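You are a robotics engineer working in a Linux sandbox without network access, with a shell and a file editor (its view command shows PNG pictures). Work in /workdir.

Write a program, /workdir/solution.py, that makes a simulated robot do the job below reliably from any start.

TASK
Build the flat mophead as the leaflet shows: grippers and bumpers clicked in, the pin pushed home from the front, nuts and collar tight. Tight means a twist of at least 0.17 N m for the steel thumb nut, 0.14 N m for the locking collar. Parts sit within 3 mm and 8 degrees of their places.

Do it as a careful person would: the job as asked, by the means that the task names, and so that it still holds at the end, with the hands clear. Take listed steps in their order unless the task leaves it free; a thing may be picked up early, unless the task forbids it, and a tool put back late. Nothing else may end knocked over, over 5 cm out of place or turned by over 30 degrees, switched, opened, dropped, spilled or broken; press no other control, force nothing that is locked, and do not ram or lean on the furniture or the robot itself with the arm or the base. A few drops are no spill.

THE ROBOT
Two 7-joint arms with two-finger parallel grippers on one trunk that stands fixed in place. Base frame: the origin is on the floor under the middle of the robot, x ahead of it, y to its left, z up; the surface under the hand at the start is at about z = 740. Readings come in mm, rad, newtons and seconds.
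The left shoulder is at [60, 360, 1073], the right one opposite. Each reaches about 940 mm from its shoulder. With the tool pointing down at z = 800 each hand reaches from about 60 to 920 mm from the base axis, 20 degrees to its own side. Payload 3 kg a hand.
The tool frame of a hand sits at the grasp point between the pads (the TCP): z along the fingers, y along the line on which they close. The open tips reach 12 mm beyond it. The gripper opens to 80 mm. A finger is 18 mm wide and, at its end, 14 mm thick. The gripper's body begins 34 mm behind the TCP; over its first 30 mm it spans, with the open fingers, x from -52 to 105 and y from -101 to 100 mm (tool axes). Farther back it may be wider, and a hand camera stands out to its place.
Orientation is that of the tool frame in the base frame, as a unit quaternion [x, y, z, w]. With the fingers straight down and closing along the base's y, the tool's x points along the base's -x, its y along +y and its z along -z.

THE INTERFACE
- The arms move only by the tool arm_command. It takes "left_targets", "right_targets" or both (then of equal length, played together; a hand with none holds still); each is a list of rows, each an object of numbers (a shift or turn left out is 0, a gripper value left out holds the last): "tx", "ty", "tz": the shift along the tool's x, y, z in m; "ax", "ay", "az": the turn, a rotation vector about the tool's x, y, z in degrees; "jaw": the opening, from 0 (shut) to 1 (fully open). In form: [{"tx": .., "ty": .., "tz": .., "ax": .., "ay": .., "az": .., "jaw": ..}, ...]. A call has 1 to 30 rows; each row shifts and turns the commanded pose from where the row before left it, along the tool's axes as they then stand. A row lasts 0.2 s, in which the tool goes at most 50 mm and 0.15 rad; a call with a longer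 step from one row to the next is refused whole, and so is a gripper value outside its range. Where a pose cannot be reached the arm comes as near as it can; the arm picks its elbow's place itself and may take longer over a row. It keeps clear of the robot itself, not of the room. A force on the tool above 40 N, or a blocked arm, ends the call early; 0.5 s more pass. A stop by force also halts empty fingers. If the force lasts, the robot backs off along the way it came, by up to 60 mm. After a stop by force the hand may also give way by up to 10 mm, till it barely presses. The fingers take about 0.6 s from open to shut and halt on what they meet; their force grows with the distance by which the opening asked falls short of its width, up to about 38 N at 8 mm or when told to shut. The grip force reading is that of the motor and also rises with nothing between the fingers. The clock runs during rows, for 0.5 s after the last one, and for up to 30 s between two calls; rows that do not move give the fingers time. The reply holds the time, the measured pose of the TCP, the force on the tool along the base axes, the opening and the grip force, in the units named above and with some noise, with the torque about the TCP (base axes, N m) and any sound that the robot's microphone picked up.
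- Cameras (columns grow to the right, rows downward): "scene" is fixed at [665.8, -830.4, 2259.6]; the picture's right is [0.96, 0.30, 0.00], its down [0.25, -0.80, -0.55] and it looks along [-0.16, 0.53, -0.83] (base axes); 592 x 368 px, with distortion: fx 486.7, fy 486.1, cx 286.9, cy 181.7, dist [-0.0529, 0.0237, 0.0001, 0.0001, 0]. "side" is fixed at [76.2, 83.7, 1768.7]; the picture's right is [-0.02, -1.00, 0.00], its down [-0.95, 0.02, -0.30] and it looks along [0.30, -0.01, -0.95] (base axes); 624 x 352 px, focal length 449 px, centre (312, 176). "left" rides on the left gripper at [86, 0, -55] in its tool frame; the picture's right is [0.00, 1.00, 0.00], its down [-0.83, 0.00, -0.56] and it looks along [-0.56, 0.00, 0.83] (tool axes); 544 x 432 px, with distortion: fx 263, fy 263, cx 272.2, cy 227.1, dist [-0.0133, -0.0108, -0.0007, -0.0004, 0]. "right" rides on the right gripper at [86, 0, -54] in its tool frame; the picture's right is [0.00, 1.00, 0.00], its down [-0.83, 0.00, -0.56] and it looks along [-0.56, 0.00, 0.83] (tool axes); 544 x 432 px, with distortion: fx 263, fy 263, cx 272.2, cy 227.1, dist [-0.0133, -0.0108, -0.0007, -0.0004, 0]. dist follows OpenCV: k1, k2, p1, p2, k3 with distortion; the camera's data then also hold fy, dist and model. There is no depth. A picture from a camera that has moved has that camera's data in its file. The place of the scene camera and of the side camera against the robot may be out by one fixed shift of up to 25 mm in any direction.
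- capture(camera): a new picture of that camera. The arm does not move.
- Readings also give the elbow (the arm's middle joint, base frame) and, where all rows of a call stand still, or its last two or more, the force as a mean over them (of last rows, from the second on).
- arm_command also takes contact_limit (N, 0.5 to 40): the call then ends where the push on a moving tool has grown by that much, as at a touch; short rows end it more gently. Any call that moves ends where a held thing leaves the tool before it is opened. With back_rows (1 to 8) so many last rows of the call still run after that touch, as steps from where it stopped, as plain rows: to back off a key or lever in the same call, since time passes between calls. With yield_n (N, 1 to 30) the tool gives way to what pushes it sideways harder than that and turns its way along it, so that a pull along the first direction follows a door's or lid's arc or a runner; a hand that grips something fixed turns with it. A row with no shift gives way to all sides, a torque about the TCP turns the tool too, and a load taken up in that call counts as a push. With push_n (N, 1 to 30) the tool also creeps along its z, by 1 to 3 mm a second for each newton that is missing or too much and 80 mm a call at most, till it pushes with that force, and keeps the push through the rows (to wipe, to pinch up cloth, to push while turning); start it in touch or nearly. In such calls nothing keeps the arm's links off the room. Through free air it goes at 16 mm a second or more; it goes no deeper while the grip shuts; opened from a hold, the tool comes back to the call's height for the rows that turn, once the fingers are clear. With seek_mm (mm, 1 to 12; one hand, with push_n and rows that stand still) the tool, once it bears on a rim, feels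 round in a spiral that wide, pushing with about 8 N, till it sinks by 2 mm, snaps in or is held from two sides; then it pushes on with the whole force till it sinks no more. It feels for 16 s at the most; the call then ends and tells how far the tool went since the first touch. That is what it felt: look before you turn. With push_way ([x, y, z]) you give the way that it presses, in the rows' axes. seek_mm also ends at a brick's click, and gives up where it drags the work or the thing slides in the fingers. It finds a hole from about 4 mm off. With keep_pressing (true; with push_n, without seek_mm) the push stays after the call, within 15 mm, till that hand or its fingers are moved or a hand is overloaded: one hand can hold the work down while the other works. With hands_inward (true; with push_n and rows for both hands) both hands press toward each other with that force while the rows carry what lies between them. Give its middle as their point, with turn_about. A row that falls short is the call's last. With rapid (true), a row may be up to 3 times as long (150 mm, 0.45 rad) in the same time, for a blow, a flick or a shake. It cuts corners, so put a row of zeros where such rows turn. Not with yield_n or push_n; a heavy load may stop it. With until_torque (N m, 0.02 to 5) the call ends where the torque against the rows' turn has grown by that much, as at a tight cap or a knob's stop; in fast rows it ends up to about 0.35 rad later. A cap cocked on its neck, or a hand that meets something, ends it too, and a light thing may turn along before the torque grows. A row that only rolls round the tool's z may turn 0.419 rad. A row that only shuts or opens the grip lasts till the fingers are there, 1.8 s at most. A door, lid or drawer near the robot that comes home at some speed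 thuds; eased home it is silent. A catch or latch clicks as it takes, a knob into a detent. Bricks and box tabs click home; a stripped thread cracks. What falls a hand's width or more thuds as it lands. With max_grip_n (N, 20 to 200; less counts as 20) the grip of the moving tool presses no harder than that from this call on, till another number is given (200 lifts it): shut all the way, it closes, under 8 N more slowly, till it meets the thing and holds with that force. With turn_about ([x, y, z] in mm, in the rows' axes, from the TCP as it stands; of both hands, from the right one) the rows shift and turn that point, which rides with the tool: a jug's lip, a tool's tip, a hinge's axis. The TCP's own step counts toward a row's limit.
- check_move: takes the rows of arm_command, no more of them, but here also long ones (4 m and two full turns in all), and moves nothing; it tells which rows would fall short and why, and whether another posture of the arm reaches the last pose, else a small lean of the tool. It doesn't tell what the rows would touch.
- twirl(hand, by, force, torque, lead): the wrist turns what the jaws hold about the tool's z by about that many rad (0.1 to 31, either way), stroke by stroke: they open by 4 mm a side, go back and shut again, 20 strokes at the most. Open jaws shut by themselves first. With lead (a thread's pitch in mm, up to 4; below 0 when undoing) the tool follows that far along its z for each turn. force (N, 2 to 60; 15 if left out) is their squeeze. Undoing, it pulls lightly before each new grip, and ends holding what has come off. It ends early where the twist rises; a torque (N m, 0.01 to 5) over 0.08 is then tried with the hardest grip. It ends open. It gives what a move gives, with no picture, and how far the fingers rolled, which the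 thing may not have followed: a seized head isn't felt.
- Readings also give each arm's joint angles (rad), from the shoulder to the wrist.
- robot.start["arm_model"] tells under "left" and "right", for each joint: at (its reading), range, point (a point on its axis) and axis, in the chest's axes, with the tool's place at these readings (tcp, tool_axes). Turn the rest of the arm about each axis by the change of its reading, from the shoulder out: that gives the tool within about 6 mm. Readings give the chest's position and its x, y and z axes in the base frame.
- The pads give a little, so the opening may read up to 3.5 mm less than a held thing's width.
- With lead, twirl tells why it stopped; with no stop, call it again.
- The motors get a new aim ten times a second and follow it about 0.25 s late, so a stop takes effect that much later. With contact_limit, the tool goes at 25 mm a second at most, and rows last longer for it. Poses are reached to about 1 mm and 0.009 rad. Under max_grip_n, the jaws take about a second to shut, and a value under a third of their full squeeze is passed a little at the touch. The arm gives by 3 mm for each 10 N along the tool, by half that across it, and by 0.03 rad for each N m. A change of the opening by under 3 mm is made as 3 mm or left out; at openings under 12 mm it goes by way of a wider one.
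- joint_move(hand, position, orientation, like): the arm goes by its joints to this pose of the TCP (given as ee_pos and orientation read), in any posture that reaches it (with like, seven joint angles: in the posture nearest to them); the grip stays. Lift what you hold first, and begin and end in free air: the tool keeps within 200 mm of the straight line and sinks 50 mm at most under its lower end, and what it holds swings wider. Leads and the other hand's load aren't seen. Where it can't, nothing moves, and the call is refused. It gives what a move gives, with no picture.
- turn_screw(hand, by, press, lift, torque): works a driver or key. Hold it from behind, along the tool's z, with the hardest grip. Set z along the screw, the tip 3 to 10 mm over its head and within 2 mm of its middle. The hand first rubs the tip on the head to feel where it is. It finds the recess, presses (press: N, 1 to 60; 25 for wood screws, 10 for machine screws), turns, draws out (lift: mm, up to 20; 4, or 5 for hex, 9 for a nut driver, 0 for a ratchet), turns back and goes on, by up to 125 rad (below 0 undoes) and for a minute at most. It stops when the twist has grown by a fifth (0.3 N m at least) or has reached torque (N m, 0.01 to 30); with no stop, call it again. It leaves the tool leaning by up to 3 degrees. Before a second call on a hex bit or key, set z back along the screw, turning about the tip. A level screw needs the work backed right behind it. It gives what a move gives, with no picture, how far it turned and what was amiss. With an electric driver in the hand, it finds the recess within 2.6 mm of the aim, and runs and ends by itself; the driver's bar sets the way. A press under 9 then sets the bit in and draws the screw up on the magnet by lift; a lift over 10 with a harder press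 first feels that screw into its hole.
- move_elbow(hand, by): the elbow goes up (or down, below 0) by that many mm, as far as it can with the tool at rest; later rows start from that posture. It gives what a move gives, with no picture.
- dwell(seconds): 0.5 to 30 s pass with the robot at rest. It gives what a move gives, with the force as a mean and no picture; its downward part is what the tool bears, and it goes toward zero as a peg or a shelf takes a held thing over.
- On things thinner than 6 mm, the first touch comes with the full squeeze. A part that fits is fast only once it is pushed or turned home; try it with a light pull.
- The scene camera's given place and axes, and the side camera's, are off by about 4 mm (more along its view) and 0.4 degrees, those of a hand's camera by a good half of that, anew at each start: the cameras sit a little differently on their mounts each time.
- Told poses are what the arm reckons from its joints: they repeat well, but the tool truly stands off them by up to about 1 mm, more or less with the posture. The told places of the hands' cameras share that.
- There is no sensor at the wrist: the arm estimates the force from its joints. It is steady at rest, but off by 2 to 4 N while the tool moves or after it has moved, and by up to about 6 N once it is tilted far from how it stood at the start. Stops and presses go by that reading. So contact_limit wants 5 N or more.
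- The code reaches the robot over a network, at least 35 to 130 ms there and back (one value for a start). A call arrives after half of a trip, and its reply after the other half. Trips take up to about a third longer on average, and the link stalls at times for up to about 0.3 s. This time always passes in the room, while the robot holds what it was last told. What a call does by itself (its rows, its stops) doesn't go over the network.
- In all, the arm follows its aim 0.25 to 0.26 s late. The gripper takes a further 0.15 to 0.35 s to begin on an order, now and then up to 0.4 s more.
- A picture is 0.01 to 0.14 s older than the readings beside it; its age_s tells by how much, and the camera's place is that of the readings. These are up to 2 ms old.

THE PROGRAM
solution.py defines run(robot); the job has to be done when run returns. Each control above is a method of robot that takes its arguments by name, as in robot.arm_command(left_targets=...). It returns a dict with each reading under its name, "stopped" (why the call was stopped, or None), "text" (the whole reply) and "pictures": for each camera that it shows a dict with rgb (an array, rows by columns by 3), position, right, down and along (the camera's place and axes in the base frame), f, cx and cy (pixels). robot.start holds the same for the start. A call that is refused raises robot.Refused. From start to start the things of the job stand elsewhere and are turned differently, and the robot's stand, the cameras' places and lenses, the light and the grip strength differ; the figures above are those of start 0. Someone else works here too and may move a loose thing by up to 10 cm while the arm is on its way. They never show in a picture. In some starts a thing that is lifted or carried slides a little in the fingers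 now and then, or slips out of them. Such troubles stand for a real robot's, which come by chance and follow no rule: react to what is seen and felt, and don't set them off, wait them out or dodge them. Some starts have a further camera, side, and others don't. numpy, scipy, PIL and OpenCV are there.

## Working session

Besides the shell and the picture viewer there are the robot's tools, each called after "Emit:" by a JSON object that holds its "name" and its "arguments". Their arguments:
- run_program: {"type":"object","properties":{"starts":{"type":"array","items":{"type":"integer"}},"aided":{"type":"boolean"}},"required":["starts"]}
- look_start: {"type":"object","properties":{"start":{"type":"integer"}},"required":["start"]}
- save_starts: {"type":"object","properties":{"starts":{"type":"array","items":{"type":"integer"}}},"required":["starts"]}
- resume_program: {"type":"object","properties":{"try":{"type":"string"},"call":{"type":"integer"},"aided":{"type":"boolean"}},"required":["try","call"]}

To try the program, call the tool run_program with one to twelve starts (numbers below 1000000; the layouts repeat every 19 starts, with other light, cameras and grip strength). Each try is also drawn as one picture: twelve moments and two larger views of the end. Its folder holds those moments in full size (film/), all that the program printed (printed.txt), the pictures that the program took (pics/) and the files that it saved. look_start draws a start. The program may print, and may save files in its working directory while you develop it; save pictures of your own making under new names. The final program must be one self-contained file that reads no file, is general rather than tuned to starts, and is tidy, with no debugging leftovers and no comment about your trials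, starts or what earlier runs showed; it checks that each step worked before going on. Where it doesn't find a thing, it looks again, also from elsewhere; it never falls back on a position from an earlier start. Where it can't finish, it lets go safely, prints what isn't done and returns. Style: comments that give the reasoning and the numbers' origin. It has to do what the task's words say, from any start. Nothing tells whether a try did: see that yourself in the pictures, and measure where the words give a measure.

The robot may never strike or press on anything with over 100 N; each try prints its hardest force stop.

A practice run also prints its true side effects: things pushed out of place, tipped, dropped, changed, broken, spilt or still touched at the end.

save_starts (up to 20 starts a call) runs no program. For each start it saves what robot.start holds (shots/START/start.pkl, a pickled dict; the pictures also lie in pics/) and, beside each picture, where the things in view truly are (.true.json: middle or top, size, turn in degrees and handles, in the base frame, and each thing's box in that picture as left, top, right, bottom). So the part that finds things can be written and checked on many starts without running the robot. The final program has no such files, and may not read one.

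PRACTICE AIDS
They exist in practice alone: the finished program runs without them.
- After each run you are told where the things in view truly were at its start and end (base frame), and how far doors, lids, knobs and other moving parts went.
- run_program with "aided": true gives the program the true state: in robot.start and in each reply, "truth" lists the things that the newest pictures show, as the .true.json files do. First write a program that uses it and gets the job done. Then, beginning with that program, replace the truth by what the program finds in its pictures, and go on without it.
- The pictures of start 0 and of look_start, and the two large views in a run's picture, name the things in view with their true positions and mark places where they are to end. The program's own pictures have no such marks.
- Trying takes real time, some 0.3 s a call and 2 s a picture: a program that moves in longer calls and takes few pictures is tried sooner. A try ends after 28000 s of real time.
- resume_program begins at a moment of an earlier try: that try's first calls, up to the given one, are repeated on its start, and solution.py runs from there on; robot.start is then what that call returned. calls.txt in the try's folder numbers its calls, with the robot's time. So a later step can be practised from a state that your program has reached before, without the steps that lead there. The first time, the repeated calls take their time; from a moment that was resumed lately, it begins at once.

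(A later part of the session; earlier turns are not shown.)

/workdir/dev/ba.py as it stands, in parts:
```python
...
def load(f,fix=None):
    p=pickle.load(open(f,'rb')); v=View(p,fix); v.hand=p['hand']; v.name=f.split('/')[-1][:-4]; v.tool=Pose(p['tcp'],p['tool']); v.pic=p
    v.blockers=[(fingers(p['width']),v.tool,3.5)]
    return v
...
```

```bash
cd /workdir; ls src dev runs; wc -l src/*.py; cat src/a_geo.py
```

```text
dev:
ba.py
base0.py
base1.py
f8.pkl
fix8.pkl
lib.py
mont.py
t1.py
t2.py
t3.py
t4.py
t5.py
t6.py
vis.py

runs:
002_start0
003_start0
004_start14
005_start0
006_start8
007_start8

src:
a_geo.py
b_vis.py
c_arm.py
  236 src/a_geo.py
  199 src/b_vis.py
  146 src/c_arm.py
  581 total
import itertools

import cv2
import numpy as np
from scipy.spatial.transform import Rotation


# ---------------------------------------------------------------------------------------------
# Geometry. Lengths are in mm and angles in degrees, unless a name says otherwise.
# ---------------------------------------------------------------------------------------------

def rot(axis, degrees):
    return cv2.Rodrigues(np.eye(3)['xyz'.index(axis)] * np.radians(degrees))[0]


def turn_of(matrix):
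    """The rotation vector of a matrix, in degrees."""
    return np.degrees(Rotation.from_matrix(matrix).as_rotvec())


def wrap(angle, period=360.0):
    return (angle + period / 2) % period - period / 2


def norm(vector):
    return float(np.linalg.norm(vector))


class Pose:
    """A rigid placement: outer = R @ inner + p."""

    def __init__(self, p=(0, 0, 0), R=None):
        self.p = np.array(p, float)
        self.R = np.eye(3) if R is None else np.array(R, float)

    def __matmul__(self, other):
        return Pose(self.R @ other.p + self.p, self.R @ other.R)

    def __call__(self, points):
        return np.asarray(points, float) @ self.R.T + self.p

    def __repr__(self):
        return f'({self.p[0]:.1f}, {self.p[1]:.1f}, {self.p[2]:.1f}; yaw {self.yaw:.1f}, lean {self.lean:.1f})'

    @property
    def inv(self):
        return Pose(-self.R.T @ self.p, self.R.T)

    @property
    def yaw(self):
        """Taken from the y axis, which stays level when a tool tilts forward."""
        return float(np.degrees(np.arctan2(-self.R[0, 1], self.R[1, 1])))

    @property
    def lean(self):
        return float(np.degrees(np.arccos(min(1.0, abs(self.R[2, 2])))))

    def moved(self, shift):
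        return Pose(self.p + shift, self.R)

    def raised(self, by):
        return self.moved((0, 0, by))

    def at_height(self, z):
        return Pose((*self.p[:2], z), self.R)

    def nudged(self, by):
        """Shifted by by[:3] and turned by by[3:], both in its own axes."""
        return self @ Pose(by[:3], cv2.Rodrigues(np.radians(by[3:6]))[0])

    def to(self, other):
        """The nudge that takes this pose to the other."""
        step = self.inv @ other
        return np.r_[step.p, turn_of(step.R)]


def level(x, y, z, yaw=0.0):
    return Pose((x, y, z), rot('z', yaw))


def downward(p, yaw=0.0, tilt=0.0):
    """A tool pose with the fingers down, tilted away from the camera's side by tilt."""
    return Pose(p, rot('z', yaw) @ rot('y', 180 - tilt))


def spaced(lo, hi, step):
    count = max(1, int(round((hi - lo) / step)))
    return lo + (np.arange(count) + 0.5) * (hi - lo) / count


class Box:
    """A box along a part's axes. The tone names its colour; drawn tells if its edges are matched."""

    def __init__(self, x, y, z, tone='grey', drawn=True):
        self.lo, self.hi = np.sort(np.array([x, y, z], float), axis=1).T
        self.tone, self.drawn = tone, drawn

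    def enter(self, eye, rays, grow=0.0):
        """How far along each ray the solid begins (inf for a miss)."""
        rays = np.where(np.abs(rays) < 1e-9, 1e-9, rays)
        a, b = (self.lo - grow - eye) / rays, (self.hi + grow - eye) / rays
        near, far = np.minimum(a, b).max(1), np.maximum(a, b).min(1)
        return np.where((near < far) & (far > 0), near, np.inf)

    def distance(self, points):
        out = np.maximum(self.lo - points, points - self.hi)
        return np.linalg.norm(np.maximum(out, 0), axis=1) + np.minimum(out.max(1), 0)

    def outline(self, eye, step):
        """Points along the edges, and the edges' directions there."""
        points, tangents = [], []
        for k in range(3):
            i, j = (k + 1) % 3, (k + 2) % 3
            along = spaced(self.lo[k], self.hi[k], step)
            for a, b in itertools.product((self.lo, self.hi), repeat=2):
                edge = np.empty((len(along), 3))
                edge[:, i], edge[:, j], edge[:, k] = a[i], b[j], along
                points.append(edge)
                tangents.append(np.tile(np.eye(3)[k], (len(along), 1)))
        return np.vstack(points), np.vstack(tangents)


class Round:
    """A cylinder along one of a part's axes; with a bore it is a tube."""

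    def __init__(self, axis, at, radius, span, tone='grey', drawn=True, bore=0.0):
        self.k = 'xyz'.index(axis)
        self.across = [i for i in range(3) if i != self.k]
        self.at, self.radius, self.span = np.array(at, float), radius, np.sort(span)
        self.tone, self.drawn, self.bore = tone, drawn, bore

    def _within(self, eye, rays, radius):
        e, d = eye[self.across] - self.at, rays[:, self.across]
        a, b = (d * d).sum(1) + 1e-12, d @ e
        root = np.sqrt(np.maximum(b * b - a * (e @ e - radius * radius), 0))
        return (-b - root) / a, (-b + root) / a

    def enter(self, eye, rays, grow=0.0):
        d = np.where(np.abs(rays[:, self.k]) < 1e-9, 1e-9, rays[:, self.k])
        a, b = (self.span[0] - grow - eye[self.k]) / d, (self.span[1] + grow - eye[self.k]) / d
        near, far = self._within(eye, rays, self.radius + grow)
        near, far = np.maximum(near, np.minimum(a, b)), np.minimum(far, np.maximum(a, b))
        if self.bore:
            first, last = self._within(eye, rays, self.bore - grow)
            near = np.where((first < near) & (near < last), last, near)
        return np.where((near < far) & (far > 0), near, np.inf)

    def _lift(self, across, along):
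        points = np.empty((len(across), 3))
        points[:, self.across], points[:, self.k] = across, along
        return points

    def rims(self, step):
        points, tangents = [], []
        for radius in filter(None, (self.radius, self.bore)):
            angle = spaced(0, 2 * np.pi, min(step / radius, 0.5))
            ring = np.c_[np.cos(angle), np.sin(angle)]
            for end in self.span:
                points.append(self._lift(self.at + radius * ring, end))
                tangents.append(self._lift(ring[:, ::-1] * [-1, 1], 0))
        return points, tangents

    def outline(self, eye, step):
        """The rims, and the two lines along which the eye's rays graze the side."""
        points, tangents = self.rims(step)
        e = eye[self.across] - self.at
        half = np.arccos(min(1.0, self.radius / (np.hypot(*e) + 1e-9)))
        along = spaced(*self.span, step)
        for angle in np.arctan2(e[1], e[0]) + np.array([-half, half]):
            graze = self.at + self.radius * np.array([np.cos(angle), np.sin(angle)])
            points.append(self._lift(np.tile(graze, (len(along), 1)), along))
            tangents.append(self._lift(np.zeros((len(along), 2)), 1))
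        return np.vstack(points), np.vstack(tangents)


class Hole(Round):
    """A narrow bore, of which only the mouths are seen."""

    def __init__(self, axis, at, radius, span):
        super().__init__(axis, at, radius, span, 'hole')

    def enter(self, eye, rays, grow=0.0):
        return np.full(len(rays), np.inf)

    def outline(self, eye, step):
        return tuple(map(np.vstack, self.rims(step / 2)))


def first_hit(solids, eye, rays, grow=0.0):
    depth = np.array([solid.enter(eye, rays, grow) for solid in solids])
    return depth.min(0), depth.argmin(0)


# ---------------------------------------------------------------------------------------------
# The parts, as measured in close pictures. Each has its origin under its middle, as it stands
# on the table. The frame's x runs along it, and its y points to the back.
# ---------------------------------------------------------------------------------------------

SIDES = (1, -1)
CORNERS = tuple(itertools.product(SIDES, SIDES))
PLATE = 10.0                # the frame's thickness
BLOCK_TOP = 24.0            # the top of the blocks that carry the studs
STUD_X, STUD_TOP = 64.0, 51.0
RING_X, RING_Y, RING_TOP = 124.0, 24.0, 14.0
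PEG_X, PEG_Y, PEG_TOP = 176.0, 26.0, 17.0
CLAMP_HOLE = 12.5           # from the clamp's middle
CHEEK, FORK_TOP, FORK_FLOOR, FORK_HOLE = 14.4, 44.8, 18.5, 34.0
SOCKET_TOP = 95.5
PIN_HEAD, PIN_SHAFT = 17.3, 32.2    # the pin's origin is on its axis, under the head; x to the tip

SHAPES = {
    'frame': [Box((-190, 190), (-45, 45), (0, PLATE), drawn=False)]
    + [Box((s * 42.15, s * 77.85), (-9.85, 9.85), (PLATE, BLOCK_TOP - 0.1), 'black') for s in SIDES]
    + [Round('z', (s * STUD_X, 0), 3, (BLOCK_TOP - 0.1, STUD_TOP), drawn=False) for s in SIDES]
    + [Round('z', (s * RING_X, t * RING_Y), 14.4, (PLATE, RING_TOP), 'black', bore=10.65) for s, t in CORNERS]
    + [Box((s * 22.6, s * 37.85), (t * 5.6, t * 9.9), (PLATE, BLOCK_TOP - 0.1), 'black') for s, t in CORNERS]
    + [Round('z', (s * PEG_X, t * PEG_Y), 4, (PLATE, PEG_TOP), drawn=False) for s, t in CORNERS],
    'gripper': [Round('z', (0, 0), 14.3, (5.5, 14.2), 'blue'), Round('z', (0, 0), 10, (0, 5.5), 'blue', drawn=False)],
    'bumper': [Box((-13.85, 13.85), (-46.8, 46.8), (0.4, 14.9), 'yellow')],
    'fork': [Box((-21.65, 21.65), (-14.2, 14.2), (0.3, 17), 'green'), Round('x', (0, 8.9), 4.8, (-37.1, 37.1), 'green')]
    + [Box((-13.8, 13.8), (s * 7.5, s * CHEEK), (17, FORK_TOP - 0.2), 'green') for s in SIDES]
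    + [Hole('y', (0, FORK_HOLE), 4.5, (s * 7.5, s * CHEEK)) for s in SIDES],
    'clamp': [Box((-26.3, 26.3), (-14.35, 14.35), (0, 16.8)), Hole('z', (CLAMP_HOLE, 0), 3.75, (6, 16.8))],
    'nut': [Round('z', (0, 0), 12, (3, 13.8)), Hole('z', (0, 0), 3, (3, 13.8))],
    'socket': [Box((-11.8, 11.8), (-6.85, 6.85), (0, 33.3), 'black'), Hole('y', (0, 15.4), 4.35, (-6.85, 6.85)),
               Round('z', (0, 0), 15.7, (33.3, 77.8), 'black'), Round('z', (0, 0), 13.9, (77.8, 95), 'black')],
    'pin': [Round('x', (0, 0), 7.2, (-PIN_HEAD, 0), 'red'), Round('x', (0, 0), 3.95, (0, PIN_SHAFT - 0.5))],
    'collar': [Round('z', (0, 0), 19.65, (0.2, 21.7), 'red', bore=15.2)],
}


def fingers(width):
    """The fingers at an opening, in tool axes: the pad with its holder, and the stem above."""
    return [Box(x, (s * (width / 2 + lo), s * (width / 2 + hi)), z)
            for s in SIDES for x, lo, hi, z in (((-9, 9), 0, 14.5, (-6, 10.5)), ((-10.5, 10.5), 9, 21, (-18, -4)),
                                                ((-10.5, 10.5), 12, 27, (-40, -18)))]
```

```bash
cd /workdir; cat src/b_vis.py src/c_arm.py dev/lib.py
```

```text
# ---------------------------------------------------------------------------------------------
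# Seeing: a shape's edges are laid over a picture and moved until they lie on its edges.
# ---------------------------------------------------------------------------------------------

class View:
    """One picture with its camera. fix is the camera's true pose in the axes of the told one."""

    def __init__(self, picture, fix=None):
        self.rgb = np.asarray(picture['rgb'])
        axes = np.array([picture['right'], picture['down'], picture['along']]).T
        self.told = Pose(picture['position'], Rotation.from_matrix(axes).as_matrix())
        self.camera = self.told if fix is None else self.told @ fix
        self.focal = np.array([picture['f'], picture.get('fy', picture['f'])], float)
        self.centre = np.array([picture['cx'], picture['cy']], float)
        self.dist = np.array(picture.get('dist', np.zeros(5)), float)
        self.size = np.array(self.rgb.shape[1::-1])
        self.tool = None
        self.hand = []
        self._maps = {}

    def project(self, points):
        local = self.camera.inv(points)
        x, y = np.moveaxis(local[..., :2] / np.maximum(local[..., 2:], 1e-3), -1, 0)
        k1, k2, p1, p2, k3 = self.dist
        r2 = np.minimum(x * x + y * y, 2.5)     # the lens model folds back outside the picture
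        gain = 1 + r2 * (k1 + r2 * (k2 + r2 * k3))
        bent = [x * gain + 2 * p1 * x * y + p2 * (r2 + 2 * x * x), y * gain + 2 * p2 * x * y + p1 * (r2 + 2 * y * y)]
        return np.stack(bent, -1) * self.focal + self.centre

    def rays(self, pixels):
        flat = (np.asarray(pixels, float).reshape(-1, 1, 2) - self.centre) / self.focal
        flat = cv2.undistortPoints(flat, np.eye(3), self.dist).reshape(-1, 2)
        return np.c_[flat, np.ones(len(flat))] @ self.camera.R.T

    def at_height(self, pixels, z):
        rays = self.rays(pixels)
        return self.camera.p + rays * ((z - self.camera.p[2]) / np.minimum(rays[:, 2:], -1e-3))

    def shows(self, points, others=(), margin=1.0):
        """Which points lie in the picture, hidden neither by the fingers nor by the other things."""
        pixels = self.project(points)
        seen = ((pixels > 4) & (pixels < self.size - 5)).all(-1)
        for solids, pose, grow in self.hand + [(solids, pose, margin) for solids, pose in others]:
            if seen.any():
                eye = pose.inv(self.camera.p)
                seen[seen] = first_hit(solids, eye, pose.inv(points[seen]) - eye, grow)[0] > 1
        return seen

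    def map(self, name):
        """Lab colours, or a measure that rises into things of one tone whatever the light."""
        if name not in self._maps:
            if name == 'lab':
                lab = cv2.cvtColor(self.rgb.astype(np.float32) / 255, cv2.COLOR_RGB2Lab)
                self._maps[name] = cv2.GaussianBlur(lab, (0, 0), 0.6)
            else:
                r, g, b = cv2.split(cv2.GaussianBlur(self.rgb.astype(np.float32), (0, 0), 0.7))
                total = r + g + b + 20
                self._maps.update(black=-0.35 * np.log(total), blue=(b - r) / total, yellow=(g - b) / total,
                                  green=1.3 * (g - r) / total, red=(r - g) / total)
        return self._maps[name]

    def sample(self, name, pixels):
        at = np.asarray(pixels, np.float32)
        return cv2.remap(self.map(name), at[..., 0], at[..., 1], cv2.INTER_LINEAR, borderMode=cv2.BORDER_REPLICATE)


class Edges:
    """Points on edges of a shape, with their normals in a view. side is +1 where the tone lies
    along the normal, -1 where it lies against it and 0 where the contrast may go either way."""

    def __init__(self, view, points, normals, tones, side):
        self.view, self.points, self.normals, self.tones, self.side = view, points, normals, tones, side

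    @classmethod
    def of(cls, view, shape, pose, others=(), spacing=3.5):
        """The edges that the view should show, about spacing pixels apart."""
        eye = pose.inv(view.camera.p)
        drawn = [solid for solid in shape if solid.drawn]
        outlines = [solid.outline(eye, spacing * norm(eye) / view.focal[0]) for solid in drawn]
        points, tangents = (np.vstack(column) for column in zip(*outlines))
        tones = np.concatenate([[solid.tone] * len(line[0]) for solid, line in zip(drawn, outlines)])
        pixels = view.project(pose(points))
        along = view.project(pose(points + tangents * 0.5)) - pixels
        length = np.linalg.norm(along, axis=1)
        keep = view.shows(pose(points), others) & (first_hit(shape, eye, points - eye, -0.06)[0] > 1)
        keep &= length > 0.1 * view.focal[0] / np.linalg.norm(points - eye, axis=1)     # not seen end-on
        points, tones, pixels = points[keep], tones[keep], pixels[keep]
        normals = (along[keep] / length[keep, None])[:, ::-1] * [1, -1]
        side = np.zeros(len(points))
        names = np.array([solid.tone for solid in shape])
        for sign in SIDES if len(points) else ():
            depth, which = first_hit(shape, eye, view.rays(pixels + sign * 0.7 * normals) @ pose.R)
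            side += sign * (np.isfinite(depth) & (names[which] == tones))
        # Of coloured solids only the silhouette is sure to show; bare metal shows its creases too.
        either = np.isin(tones, ('grey', 'hole'))
        side[either] = 0
        keep = either | (side != 0)
        return cls(view, points[keep], normals[keep], tones[keep], side[keep])

    def strength(self, pose, offsets):
        """How much the picture looks like this edge, at offsets (half a pixel apart) along each normal."""
        wider = np.r_[offsets[0] - np.arange(4, 0, -1) / 2, offsets, offsets[-1] + np.arange(1, 5) / 2]
        grid = self.view.project(pose(self.points))[:, None] + wider[None, :, None] * self.normals[:, None]
        lab = self.view.sample('lab', grid)
        strength = np.linalg.norm(lab[:, 5:-3] - lab[:, 3:-5], axis=2)
        for tone in set(self.tones[self.side != 0]):
            rows = (self.tones == tone) & (self.side != 0)
            tint = self.view.sample(tone, grid[rows])
            strength[rows] *= np.clip((tint[:, 8:] - tint[:, :-8]) * self.side[rows, None] / 0.08, 0, 1)
        return strength

    def match(self, pose, reach):
        """Finds the picture's edge within reach pixels of each point; a strong, near one wins."""
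        offsets = np.arange(-reach, reach + 0.1, 0.5)
        strength = self.strength(pose, offsets)
        peaks = np.zeros_like(strength)
        inner = strength[:, 1:-1]
        peaks[:, 1:-1] = np.where((inner >= strength[:, :-2]) & (inner > strength[:, 2:]), inner, 0)
        best = (np.sqrt(peaks) * np.exp(-0.75 * (offsets / reach) ** 2)).argmax(1).clip(1, len(offsets) - 2)
        rows = np.arange(len(best))
        a, b, c = (strength[rows, best + k] for k in (-1, 0, 1))
        offset = offsets[best] + np.clip(0.25 * (a - c) / np.minimum(a - 2 * b + c, -1e-6), -0.25, 0.25)
        self.found = self.view.project(pose(self.points)) + offset[:, None] * self.normals
        self.weight = np.clip((peaks[rows, best] - 0.8) / 2.5, 0, 1)    # grain makes steps of under 1

    def misses(self, pose):
        return ((self.view.project(pose(self.points)) - self.found) * self.normals).sum(1)


class Fit:
    """A pose found in pictures. share is the part of the expected edge points that were met within a
    pixel, count their number, and spread the pose's standard errors in its own axes."""

    def __init__(self, pose, share=0.0, count=0, spread=None, edges=()):
        self.pose, self.share, self.count, self.edges = pose, share, count, edges
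        self.spread = np.full(6, np.inf) if spread is None else spread


def fit_edges(edges_at, pose, slack, reaches=(6, 4, 2.5, 2)):
    """Robust least squares on the pose. slack is how far it may be off, in its own six freedoms."""
    slack = np.array(slack, float) + 1e-4
    start, nudge = pose, np.zeros(6)
    for reach in reaches:
        edges = [e for e in edges_at(pose) if len(e.points)]
        if sum(len(e.points) for e in edges) < 8:
            return Fit(pose)
        for e in edges:
            e.match(pose, reach)

        def misses(by):
            return np.concatenate([e.misses(start.nudged(by)) for e in edges])

        base = misses(nudge)
        slope = np.stack([(misses(nudge + 0.01 * axis) - base) / 0.01 for axis in np.eye(6)], 1)
        trust = np.concatenate([e.weight for e in edges])
        step = np.zeros(6)
        for _ in range(8):
            # Neighbouring points err alike, so each counts as if it were good to 0.8 pixel only.
            weight = trust / (1 + ((base + slope @ step) / (reach / 4)) ** 2) ** 1.5 / 0.8 ** 2
            normal = slope.T @ (slope * weight[:, None]) + np.diag(slack ** -2)
            step = -np.linalg.solve(normal, slope.T @ (weight * base) + nudge / slack ** 2)
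        nudge = nudge + step
        pose = start.nudged(nudge)
    met = np.minimum(2 * trust, 1) * (np.abs(base + slope @ step) < 1)
    return Fit(pose, float(met.mean()), int(met.sum()), np.sqrt(np.diag(np.linalg.inv(normal))), edges)


def fit_shape(views, shape, pose, slack, others=(), reaches=(6, 4, 2.5, 2)):
    return fit_edges(lambda at: [Edges.of(view, shape, at, others) for view in views], pose, slack, reaches)


def camera_fix(view, width):
    """The camera's true place on its mount, from the two black pads, whose place in the tool is known.

    The told turn of the camera is good to 0.25 degrees, which matters little so near by.
    """
    points, inward = [], []
    for s in SIDES:
        y, z = s * (width / 2 + np.linspace(2, 7.5, 8)), np.linspace(-3, 8, 14)
        points += [np.c_[0 * y + 8.5, y, 0 * y + 10.15], np.c_[0 * y - 8.5, y, 0 * y - 5.15],
                   np.c_[0 * z + 8.5, 0 * z + s * (width / 2 + 9.5), z]]
        inward += [[0, 0, -1]] * 8 + [[0, 0, 1]] * 8 + [[0, -s, 0]] * 14
    points, inward = np.vstack(points), np.array(inward, float)
    tangents = np.cross(inward, [1, 0, 0])

    def edges_at(pose):
        pixels = view.project(pose(points))
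        normals = (view.project(pose(points + tangents)) - pixels)[:, ::-1] * [1, -1]
        normals /= np.linalg.norm(normals, axis=1)[:, None]
        side = np.sign(((view.project(pose(points + inward)) - pixels) * normals).sum(1))
        return [Edges(view, points, normals, np.array(['black'] * len(points)), side)]

    slack = (6, 6, 6, 0, 0, 0.3)
    starts = [view.tool.moved(view.camera.R @ shift) for shift in itertools.product((-2.5, 2.5), (-2.5, 2.5), (-4, 4))]
    best = max((fit_edges(edges_at, start, slack, (10, 6, 3, 2)) for start in starts), key=lambda fit: fit.share)
    best = fit_edges(edges_at, best.pose, slack, (2, 2))
    return view.told.inv @ view.tool @ best.pose.inv @ view.camera, best.share


# ---------------------------------------------------------------------------------------------
# Moving
# ---------------------------------------------------------------------------------------------

class Trouble(Exception):
    """A step did not go as it should; it may be tried again."""


class Link:
    """The robot, with its latest readings."""

    def __init__(self, robot):
        self.robot, self.readings = robot, robot.start

    def call(self, control, **arguments):
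        try:
            reply = getattr(self.robot, control)(**arguments)
        except self.robot.Refused as refusal:
            raise Trouble(f'{control} was refused: {refusal}') from None
        if 'left_ee_pos' in reply:
            self.readings = reply
        return reply


def as_row(step):
    return dict(zip(('tx', 'ty', 'tz', 'ax', 'ay', 'az'), map(float, np.r_[step[:3] / 1000, step[3:]])))


STILL = {'tx': 0.0}


class Arm:
    def __init__(self, link, name):
        self.link, self.name = link, name
        self.side = 1 if name == 'left' else -1
        start = link.robot.start
        model = start['arm_model'][name]
        chest = Pose(start['chest position'], np.array(start['chest axes']).T)
        self.zero, self.limits = np.array(model['at']), np.array(model['range'])
        self.pivots, self.axes = chest(model['point']), np.array(model['axis']) @ chest.R.T
        self.tool_at_zero = chest @ Pose(model['tcp'], Rotation.from_matrix(np.array(model['tool_axes']).T).as_matrix())
        self.fix = Pose()
        self.mounts = []

    def read(self, what):
        return self.link.readings[f'{self.name}_{what}']

    @property
    def pose(self):
        return Pose(self.read('ee_pos'), Rotation.from_quat(self.read('orientation')).as_matrix())

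    @property
    def joints(self):
        return np.array(self.read('joint angles'), float)

    @property
    def width(self):
        return float(self.read('grip_width'))

    @property
    def force(self):
        return np.array(self.read('ft_force'), float)

    def forward(self, joints):
        """The tool's pose at these joint angles (rad), and its Jacobian."""
        chain, pivots, axes = Pose(), [], []
        for pivot, axis, angle in zip(self.pivots, self.axes, joints - self.zero):
            pivots.append(chain(pivot))
            axes.append(chain.R @ axis)
            turn = cv2.Rodrigues(axis * angle)[0]
            chain = chain @ Pose(pivot - turn @ pivot, turn)
        tool = chain @ self.tool_at_zero
        return tool, np.vstack([np.cross(axes, tool.p - np.array(pivots)).T, np.array(axes).T])

    def solve(self, pose, swivel=0.0, near=None):
        """Joint angles that reach the pose well within their ranges, or None.

        The third joint is held at swivel. At 0 the elbow stands straight over the line from the
        shoulder to the wrist, where it is farthest from walls, the table and the other arm.
        """
        if near is None:
            out = pose.p - 200 * pose.R[:, 2] - self.pivots[0]
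            bearing = np.degrees(np.arctan2(out[1], out[0]))
            roll = self.side * (pose.yaw - bearing)
            roll = wrap(roll - np.degrees(self.limits[6].mean())) + np.degrees(self.limits[6].mean())
            near = [np.radians(-self.side * bearing) - swivel, 0.4, 0, 2.0, 0, 0.8, np.radians(roll)]
        joints, free = np.array(near, float), [0, 1, 3, 4, 5, 6]
        joints[2] = swivel
        for _ in range(25):
            tool, jacobian = self.forward(joints)
            error = np.r_[pose.p - tool.p, cv2.Rodrigues(pose.R @ tool.R.T)[0].ravel()]
            if norm(error[:3]) < 0.2 and norm(error[3:]) < 0.002:
                # Under 0.75 rad the elbow is all but straight and the arm can't follow short rows.
                margins = np.minimum(joints - self.limits[:, 0], self.limits[:, 1] - joints)
                return joints if margins.min() > 0.1 and joints[3] > 0.75 else None
            step = np.linalg.lstsq(jacobian[:, free], error, rcond=1e-7)[0]
            joints[free] += step * min(1.0, 0.5 / np.abs(step).max())
        return None

    def rows(self, rows, **options):
        for first in range(0, len(rows), 30):
            reply = self.link.call('arm_command', **{f'{self.name}_targets': rows[first:first + 30]}, **options)
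            if reply['stopped']:
                break
        return reply

    def line(self, *goals, stride=40.0, rest=0, jaw=None, **options):
        """Goes straight through the goals, stride mm a row at most, and then rests for some rows."""
        rows, here = [], self.pose
        for goal in goals:
            whole = here.to(goal)
            count = int(max(1, np.ceil(norm(whole[:3]) / stride), np.ceil(norm(whole[3:]) / 7)))
            way = [here.nudged(whole * k / count) for k in range(count + 1)]
            rows += [as_row(a.to(b)) for a, b in zip(way, way[1:])]
            here = goal
        if jaw is not None:
            rows[0]['jaw'] = jaw / 80
        return self.rows(rows + [STILL] * rest, **options)

    def settle(self, goal, within=0.35, tries=4):
        """The joints stick by up to 1 mm, so what the readings still lack is asked for again."""
        for _ in range(tries):
            if norm(goal.p[:2] - self.pose.p[:2]) < within and abs(goal.p[2] - self.pose.p[2]) < 0.7 and norm(self.pose.to(goal)[3:]) < 0.45:
                break
            self.line(goal, rest=1)

    def posture(self, pose, joints):
        return self.link.call('joint_move', hand=self.name, position=pose.p.tolist(),
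                              orientation=Rotation.from_matrix(pose.R).as_quat().tolist(), like=joints.tolist())

    def jaw(self, width, **options):
        return self.rows([{'jaw': float(np.clip(width / 80, 0, 1))}], **options)

    def view_of(self, picture):
        view = View(picture, self.fix)
        # The camera's pose is told in finer steps than the tool's, so the tool is placed from it.
        self.mounts.append(view.told.inv @ self.pose)
        mount = Pose(np.median([m.p for m in self.mounts], axis=0), Rotation.from_matrix([m.R for m in self.mounts]).mean().as_matrix())
        view.tool = view.told @ mount
        view.hand = [(fingers(self.width), view.tool, 1.5)]
        return view

    def look(self):
        return self.view_of(self.link.call('capture', camera=self.name)['pictures'][self.name])
import sys,glob,pickle,os,json
for _f in sorted(glob.glob('/workdir/src/[a-w]_*.py')): exec(compile(open(_f).read(),_f,'exec'))
def overlay(v,fits,size=330,pad=12,name='',box=None):
    items=[(e,f.pose) for f in fits for e in f.edges if e.view is v]
    if box is None:
        px=np.vstack([v.project(P(e.points)) for e,P in items]) if items else np.array([[0,0],v.size])
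        lo=np.maximum(px.min(0)-pad,0).astype(int); hi=np.minimum(px.max(0)+pad,v.size).astype(int)
    else: lo,hi=np.array(box[:2]),np.array(box[2:])
    scale=size/max(hi-lo)
    im=(255*(v.rgb[lo[1]:hi[1],lo[0]:hi[0],::-1]/255.)**0.7).astype(np.uint8)
    im=cv2.resize(im,None,fx=scale,fy=scale,interpolation=cv2.INTER_CUBIC)
    for e,P in items:
        for p,w in zip(v.project(P(e.points)),e.weight*(np.abs(e.misses(P))<1)):
            q=(p-lo+0.5)*scale-0.5; cv2.circle(im,tuple((q*4).round().astype(int)),4,(0,255,0) if w>0.3 else (0,0,255),-1,cv2.LINE_AA,2)
    im=cv2.rotate(im,cv2.ROTATE_180); o=np.zeros((size+2,size+2,3),np.uint8); o[:im.shape[0],:im.shape[1]]=im
    cv2.putText(o,name,(3,12),0,0.45,(255,255,255),1)
    return o
def tile(ims,cols,out='/workdir/pics/m1.png'):
    ims=list(ims)
    while len(ims)%cols: ims.append(ims[0]*0)
    cv2.imwrite(out,np.vstack([np.hstack(ims[i:i+cols]) for i in range(0,len(ims),cols)]))
class FakeRobot:
    def __init__(s,i): s.start=pickle.load(open(f'/workdir/shots/{i}/start.pkl','rb'))
```

View /workdir/start0/pics/000_side.png

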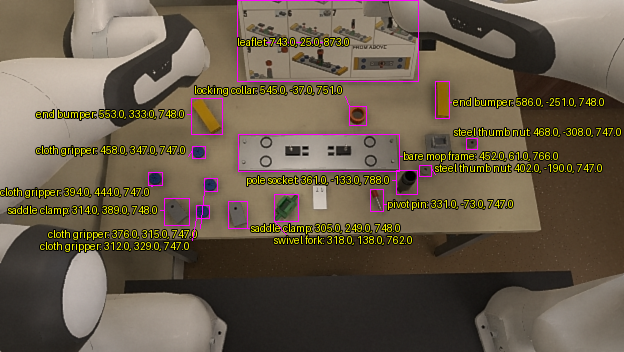

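```bash
cd /workdir; python3 -c "
import json
t=json.load(open('shots/0/pics/000_side.true.json')) if __import__('os').path.exists('shots/0/pics/000_side.true.json') else None
import glob;print(glob.glob('shots/0/pics/*'))
print(json.dumps(t)[:3500])
"; ls pics; cat dev/base1.py | head -80; cat runs/007_start8/printed.txt | tail -20
```

```text
['shots/0/pics/000_scene.png', 'shots/0/pics/000_left.json', 'shots/0/pics/000_left.png', 'shots/0/pics/000_side.true.json', 'shots/0/pics/000_scene.json', 'shots/0/pics/000_scene.true.json', 'shots/0/pics/000_right.true.json', 'shots/0/pics/000_right.png', 'shots/0/pics/000_left.true.json', 'shots/0/pics/000_side.json', 'shots/0/pics/000_right.json', 'shots/0/pics/000_side.png']
{"time_s": 0.0, "things": [{"name": "bare mop frame", "centre": [452.0, 61.0, 766.0], "size": [380.0, 90.0, 52.0], "yaw": -91.0, "tilt": 0, "foot_top_z": [740.0, 791.0], "box": [238, 134, 399, 171]}, {"name": "saddle clamp", "centre": [314.0, 389.0, 748.0], "size": [53.0, 29.0, 17.0], "yaw": 39.0, "tilt": 0, "foot_top_z": [740.0, 757.0], "box": [164, 198, 189, 225]}, {"name": "saddle clamp", "centre": [305.0, 249.0, 748.0], "size": [53.0, 29.0, 17.0], "yaw": 17.0, "tilt": 0, "foot_top_z": [740.0, 757.0], "box": [228, 201, 247, 228]}, {"name": "swivel fork", "centre": [318.0, 138.0, 762.0], "size": [76.0, 29.0, 45.0], "yaw": -41.0, "tilt": 0, "foot_top_z": [740.0, 785.0], "box": [274, 194, 298, 221]}, {"name": "pole socket", "centre": [361.0, -133.0, 788.0], "size": [32.0, 32.0, 96.0], "yaw": 131.0, "tilt": 0, "foot_top_z": [740.0, 836.0], "box": [396, 170, 417, 194]}, {"name": "pivot pin", "centre": [331.0, -73.0, 747.0], "size": [15.0, 51.0, 15.0], "yaw": 109.0, "tilt": 6, "foot_top_z": [736.0, 757.0], "box": [370, 189, 383, 211]}, {"name": "cloth gripper",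 "centre": [394.0, 444.0, 747.0], "size": [29.0, 29.0, 15.0], "yaw": 74.0, "tilt": 0, "foot_top_z": [740.0, 755.0], "box": [148, 172, 162, 185]}, {"name": "cloth gripper", "centre": [376.0, 315.0, 747.0], "size": [29.0, 29.0, 15.0], "yaw": 101.0, "tilt": 0, "foot_top_z": [740.0, 755.0], "box": [204, 178, 217, 191]}, {"name": "cloth gripper", "centre": [312.0, 329.0, 747.0], "size": [29.0, 29.0, 15.0], "yaw": -178.0, "tilt": 0, "foot_top_z": [740.0, 755.0], "box": [196, 205, 209, 218]}, {"name": "cloth gripper", "centre": [458.0, 347.0, 747.0], "size": [29.0, 29.0, 15.0], "yaw": 117.0, "tilt": 0, "foot_top_z": [740.0, 755.0], "box": [192, 146, 205, 158]}, {"name": "end bumper", "centre": [553.0, 333.0, 748.0], "size": [28.0, 94.0, 16.0], "yaw": 123.0, "tilt": 0, "foot_top_z": [740.0, 756.0], "box": [191, 98, 222, 134]}, {"name": "steel thumb nut", "centre": [402.0, -190.0, 747.0], "size": [25.0, 25.0, 14.0], "yaw": 62.0, "tilt": 0, "foot_top_z": [740.0, 754.0], "box": [419, 165, 431, 176]}, {"name": "end bumper", "centre": [586.0, -251.0, 748.0], "size": [28.0, 94.0, 16.0], "yaw": -95.0, "tilt": 0, "foot_top_z": [740.0, 756.0], "box": [435, 81, 449, 118]}, {"name": "steel thumb nut", "centre": [468.0, -308.0, 747.0], "size": [25.0, 25.0, 14.0], "yaw": -82.0, "tilt": 0, "foot_top_z": [740.0, 754.0], "box": [466, 138, 477, 149]}, {"name": "locking collar", "centre": [545.0, -37.0, 751.0], "size": [40.0, 40.0, 22.0], "yaw": 72.0, "tilt": 0, "foot_top_z": [740.0, 762.0], "box": [349, 106, 366, 125]}, {"name": "leaflet", "centre": [743.0, 25.0, 873.0], "size": [420.0, 193.0, 265.0], "yaw": -90.0, "tilt": 0, "foot_top_z": [740.0, 1005.0], "box": [237, 0, 418, 81]}]}
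leaf_0.png
leaf_1.png
leaf_2.png
leaf_all.png
m1.png
m2.png
m3.png
sides0.png
sides1.png
import numpy as np, cv2, pickle, json
from scipy.spatial.transform import Rotation as Rot

def rot(axis, deg):
    return Rot.from_euler(axis, deg, degrees=True).as_matrix()
def tool_axes(yaw, tilt=0.0):
    return rot('z', yaw) @ rot('y', -tilt) @ np.diag([-1.0, 1.0, -1.0])
def wrap(a, period=360.0):
    return (a + period / 2) % period - period / 2

class Hand:
    def __init__(s, bot, name):
        s.bot, s.name = bot, name
        s.side = 1 if name == 'left' else -1
        s.shoulder = np.array([60., 360 * s.side, 1073])
    def get(s, k): return s.bot.last[s.name + '_' + k]
    @property
    def pos(s): return np.array(s.get('ee_pos'), float)
    @property
    def R(s): return Rot.from_quat(s.get('orientation')).as_matrix()
    def mid_yaw(s, p):
        d = np.asarray(p) - s.shoulder
        return np.degrees(np.arctan2(d[1], d[0])) - 45 * s.side
    def angles(s):
        R = s.R
        yaw = np.degrees(np.arctan2(-R[0, 1], R[1, 1])); m = s.mid_yaw(s.pos)
        yaw = m + wrap(yaw - m)
        z = rot('z', -yaw) @ R[:, 2]
        return yaw, np.degrees(np.arctan2(z[0], -z[2]))
    def rows(s, way, step=45.0):
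        p0, R = s.pos, s.R; y0, t0 = s.angles(); out = []; q = p0
        for w in way:
            p1 = np.array(w[0], float); y1 = w[1] if len(w) > 1 and w[1] is not None else y0; t1 = w[2] if len(w) > 2 else (0 if len(w) > 1 else t0)
            n = int(max(1, np.ceil(np.linalg.norm(p1 - p0) / step), np.ceil(np.hypot(y1 - y0, t1 - t0) / 7.5)))
            for i in range(1, n + 1):
                f = i / n; p = p0 + (p1 - p0) * f; Rn = tool_axes(y0 + (y1 - y0) * f, t0 + (t1 - t0) * f)
                t = R.T @ (p - q) / 1000; a = np.degrees(Rot.from_matrix(R.T @ Rn).as_rotvec())
                out.append(dict(zip(('tx', 'ty', 'tz', 'ax', 'ay', 'az'), map(float, [*t, *a])))); q, R = p, Rn
            p0, y0, t0 = p1, y1, t1
        return out
    def cmd(s, rows, **kw):
        while rows:
            rep = s.bot.call('arm_command', **{s.name + '_targets': rows[:30]}, **kw); rows = rows[30:]
            if rep['stopped']: print('   STOPPED', rep['stopped']); break
        return rep
    def go(s, *way, step=45.0, still=0, jaw=None, quiet=False, **kw):
        rows = s.rows(way, step) + [{'tx': 0.0} for _ in range(still)]
        if jaw is not None: rows[0]['jaw'] = jaw / 80.0
        rep = s.cmd(rows, **kw)
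        err = s.pos - way[-1][0]
        if not quiet or np.abs(err).max() > 2:
            print(s.name, 'go', np.round(way[-1][0], 1), 'err', err.round(2), 'ang', np.round(s.angles(), 1), 'F', s.get('ft_force'), 'q', np.round(s.get('joint angles'), 1).tolist(), 't', rep['time_s'])
        return rep
    def jaw(s, mm, **kw):
        rep = s.cmd([{'jaw': mm / 80.0}], **kw)
        print(s.name, 'jaw', mm, '->', s.get('grip_width'), s.get('gripper_force'))
        return rep
    def shot(s, name=None):
        rep = s.bot.call('capture', camera=s.name)
        pic = dict(rep['pictures'][s.name]); pic['hand'] = s.name; pic['tcp'] = s.pos; pic['tool'] = s.R; pic['width'] = s.get('grip_width')
        pic['truth'] = rep.get('truth'); pic['joints'] = s.get('joint angles')
        if name: pickle.dump(pic, open(name + '.pkl', 'wb'))
        return pic

class Bot:
    def __init__(s, robot):
        s.r = robot; s.last = robot.start
        s.left, s.right = Hand(s, 'left'), Hand(s, 'right')
    def call(s, name, **kw):
        rep = getattr(s.r, name)(**kw)
        if 'left_ee_pos' in rep: s.last = rep
        return rep
def extra(rep):
    skip = ('left_', 'right_', 'chest', 'time_s', 'left joints', 'right joints')
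    return ' | '.join(l for l in rep['text'].split('\n') if not l.startswith(skip))
   STOPPED stopped in row 6 (left hand): the arm was blocked (forearm on something outside); the commanded pose is now the measured one
left go [535. 380. 790.] err [ 0.4 -5.9  2. ] ang [26.4  0.6] F [1.1, -0.4, 0.0] q [-0.7, 0.5, 0.6, 2.4, -0.7, 0.4, 0.9] t 180.9
   STOPPED stopped in row 3 (left hand): the arm was blocked (forearm on something outside); the commanded pose is now the measured one
left go [535. 380. 790.] err [ 0.1 -5.7  1.9] ang [17.8  0.6] F [1.6, 0.2, 0.3] q [-0.8, 0.5, 0.6, 2.4, -0.7, 0.4, 0.8] t 182.1
   STOPPED stopped in row 3 (left hand): the arm was blocked (forearm on something outside); the commanded pose is now the measured one
left go [535. 380. 790.] err [ -0.1 -10.4   3.8] ang [7.8 0.8] F [0.4, -0.5, -0.5] q [-0.7, 0.5, 0.6, 2.4, -0.7, 0.4, 0.6] t 184.4
```

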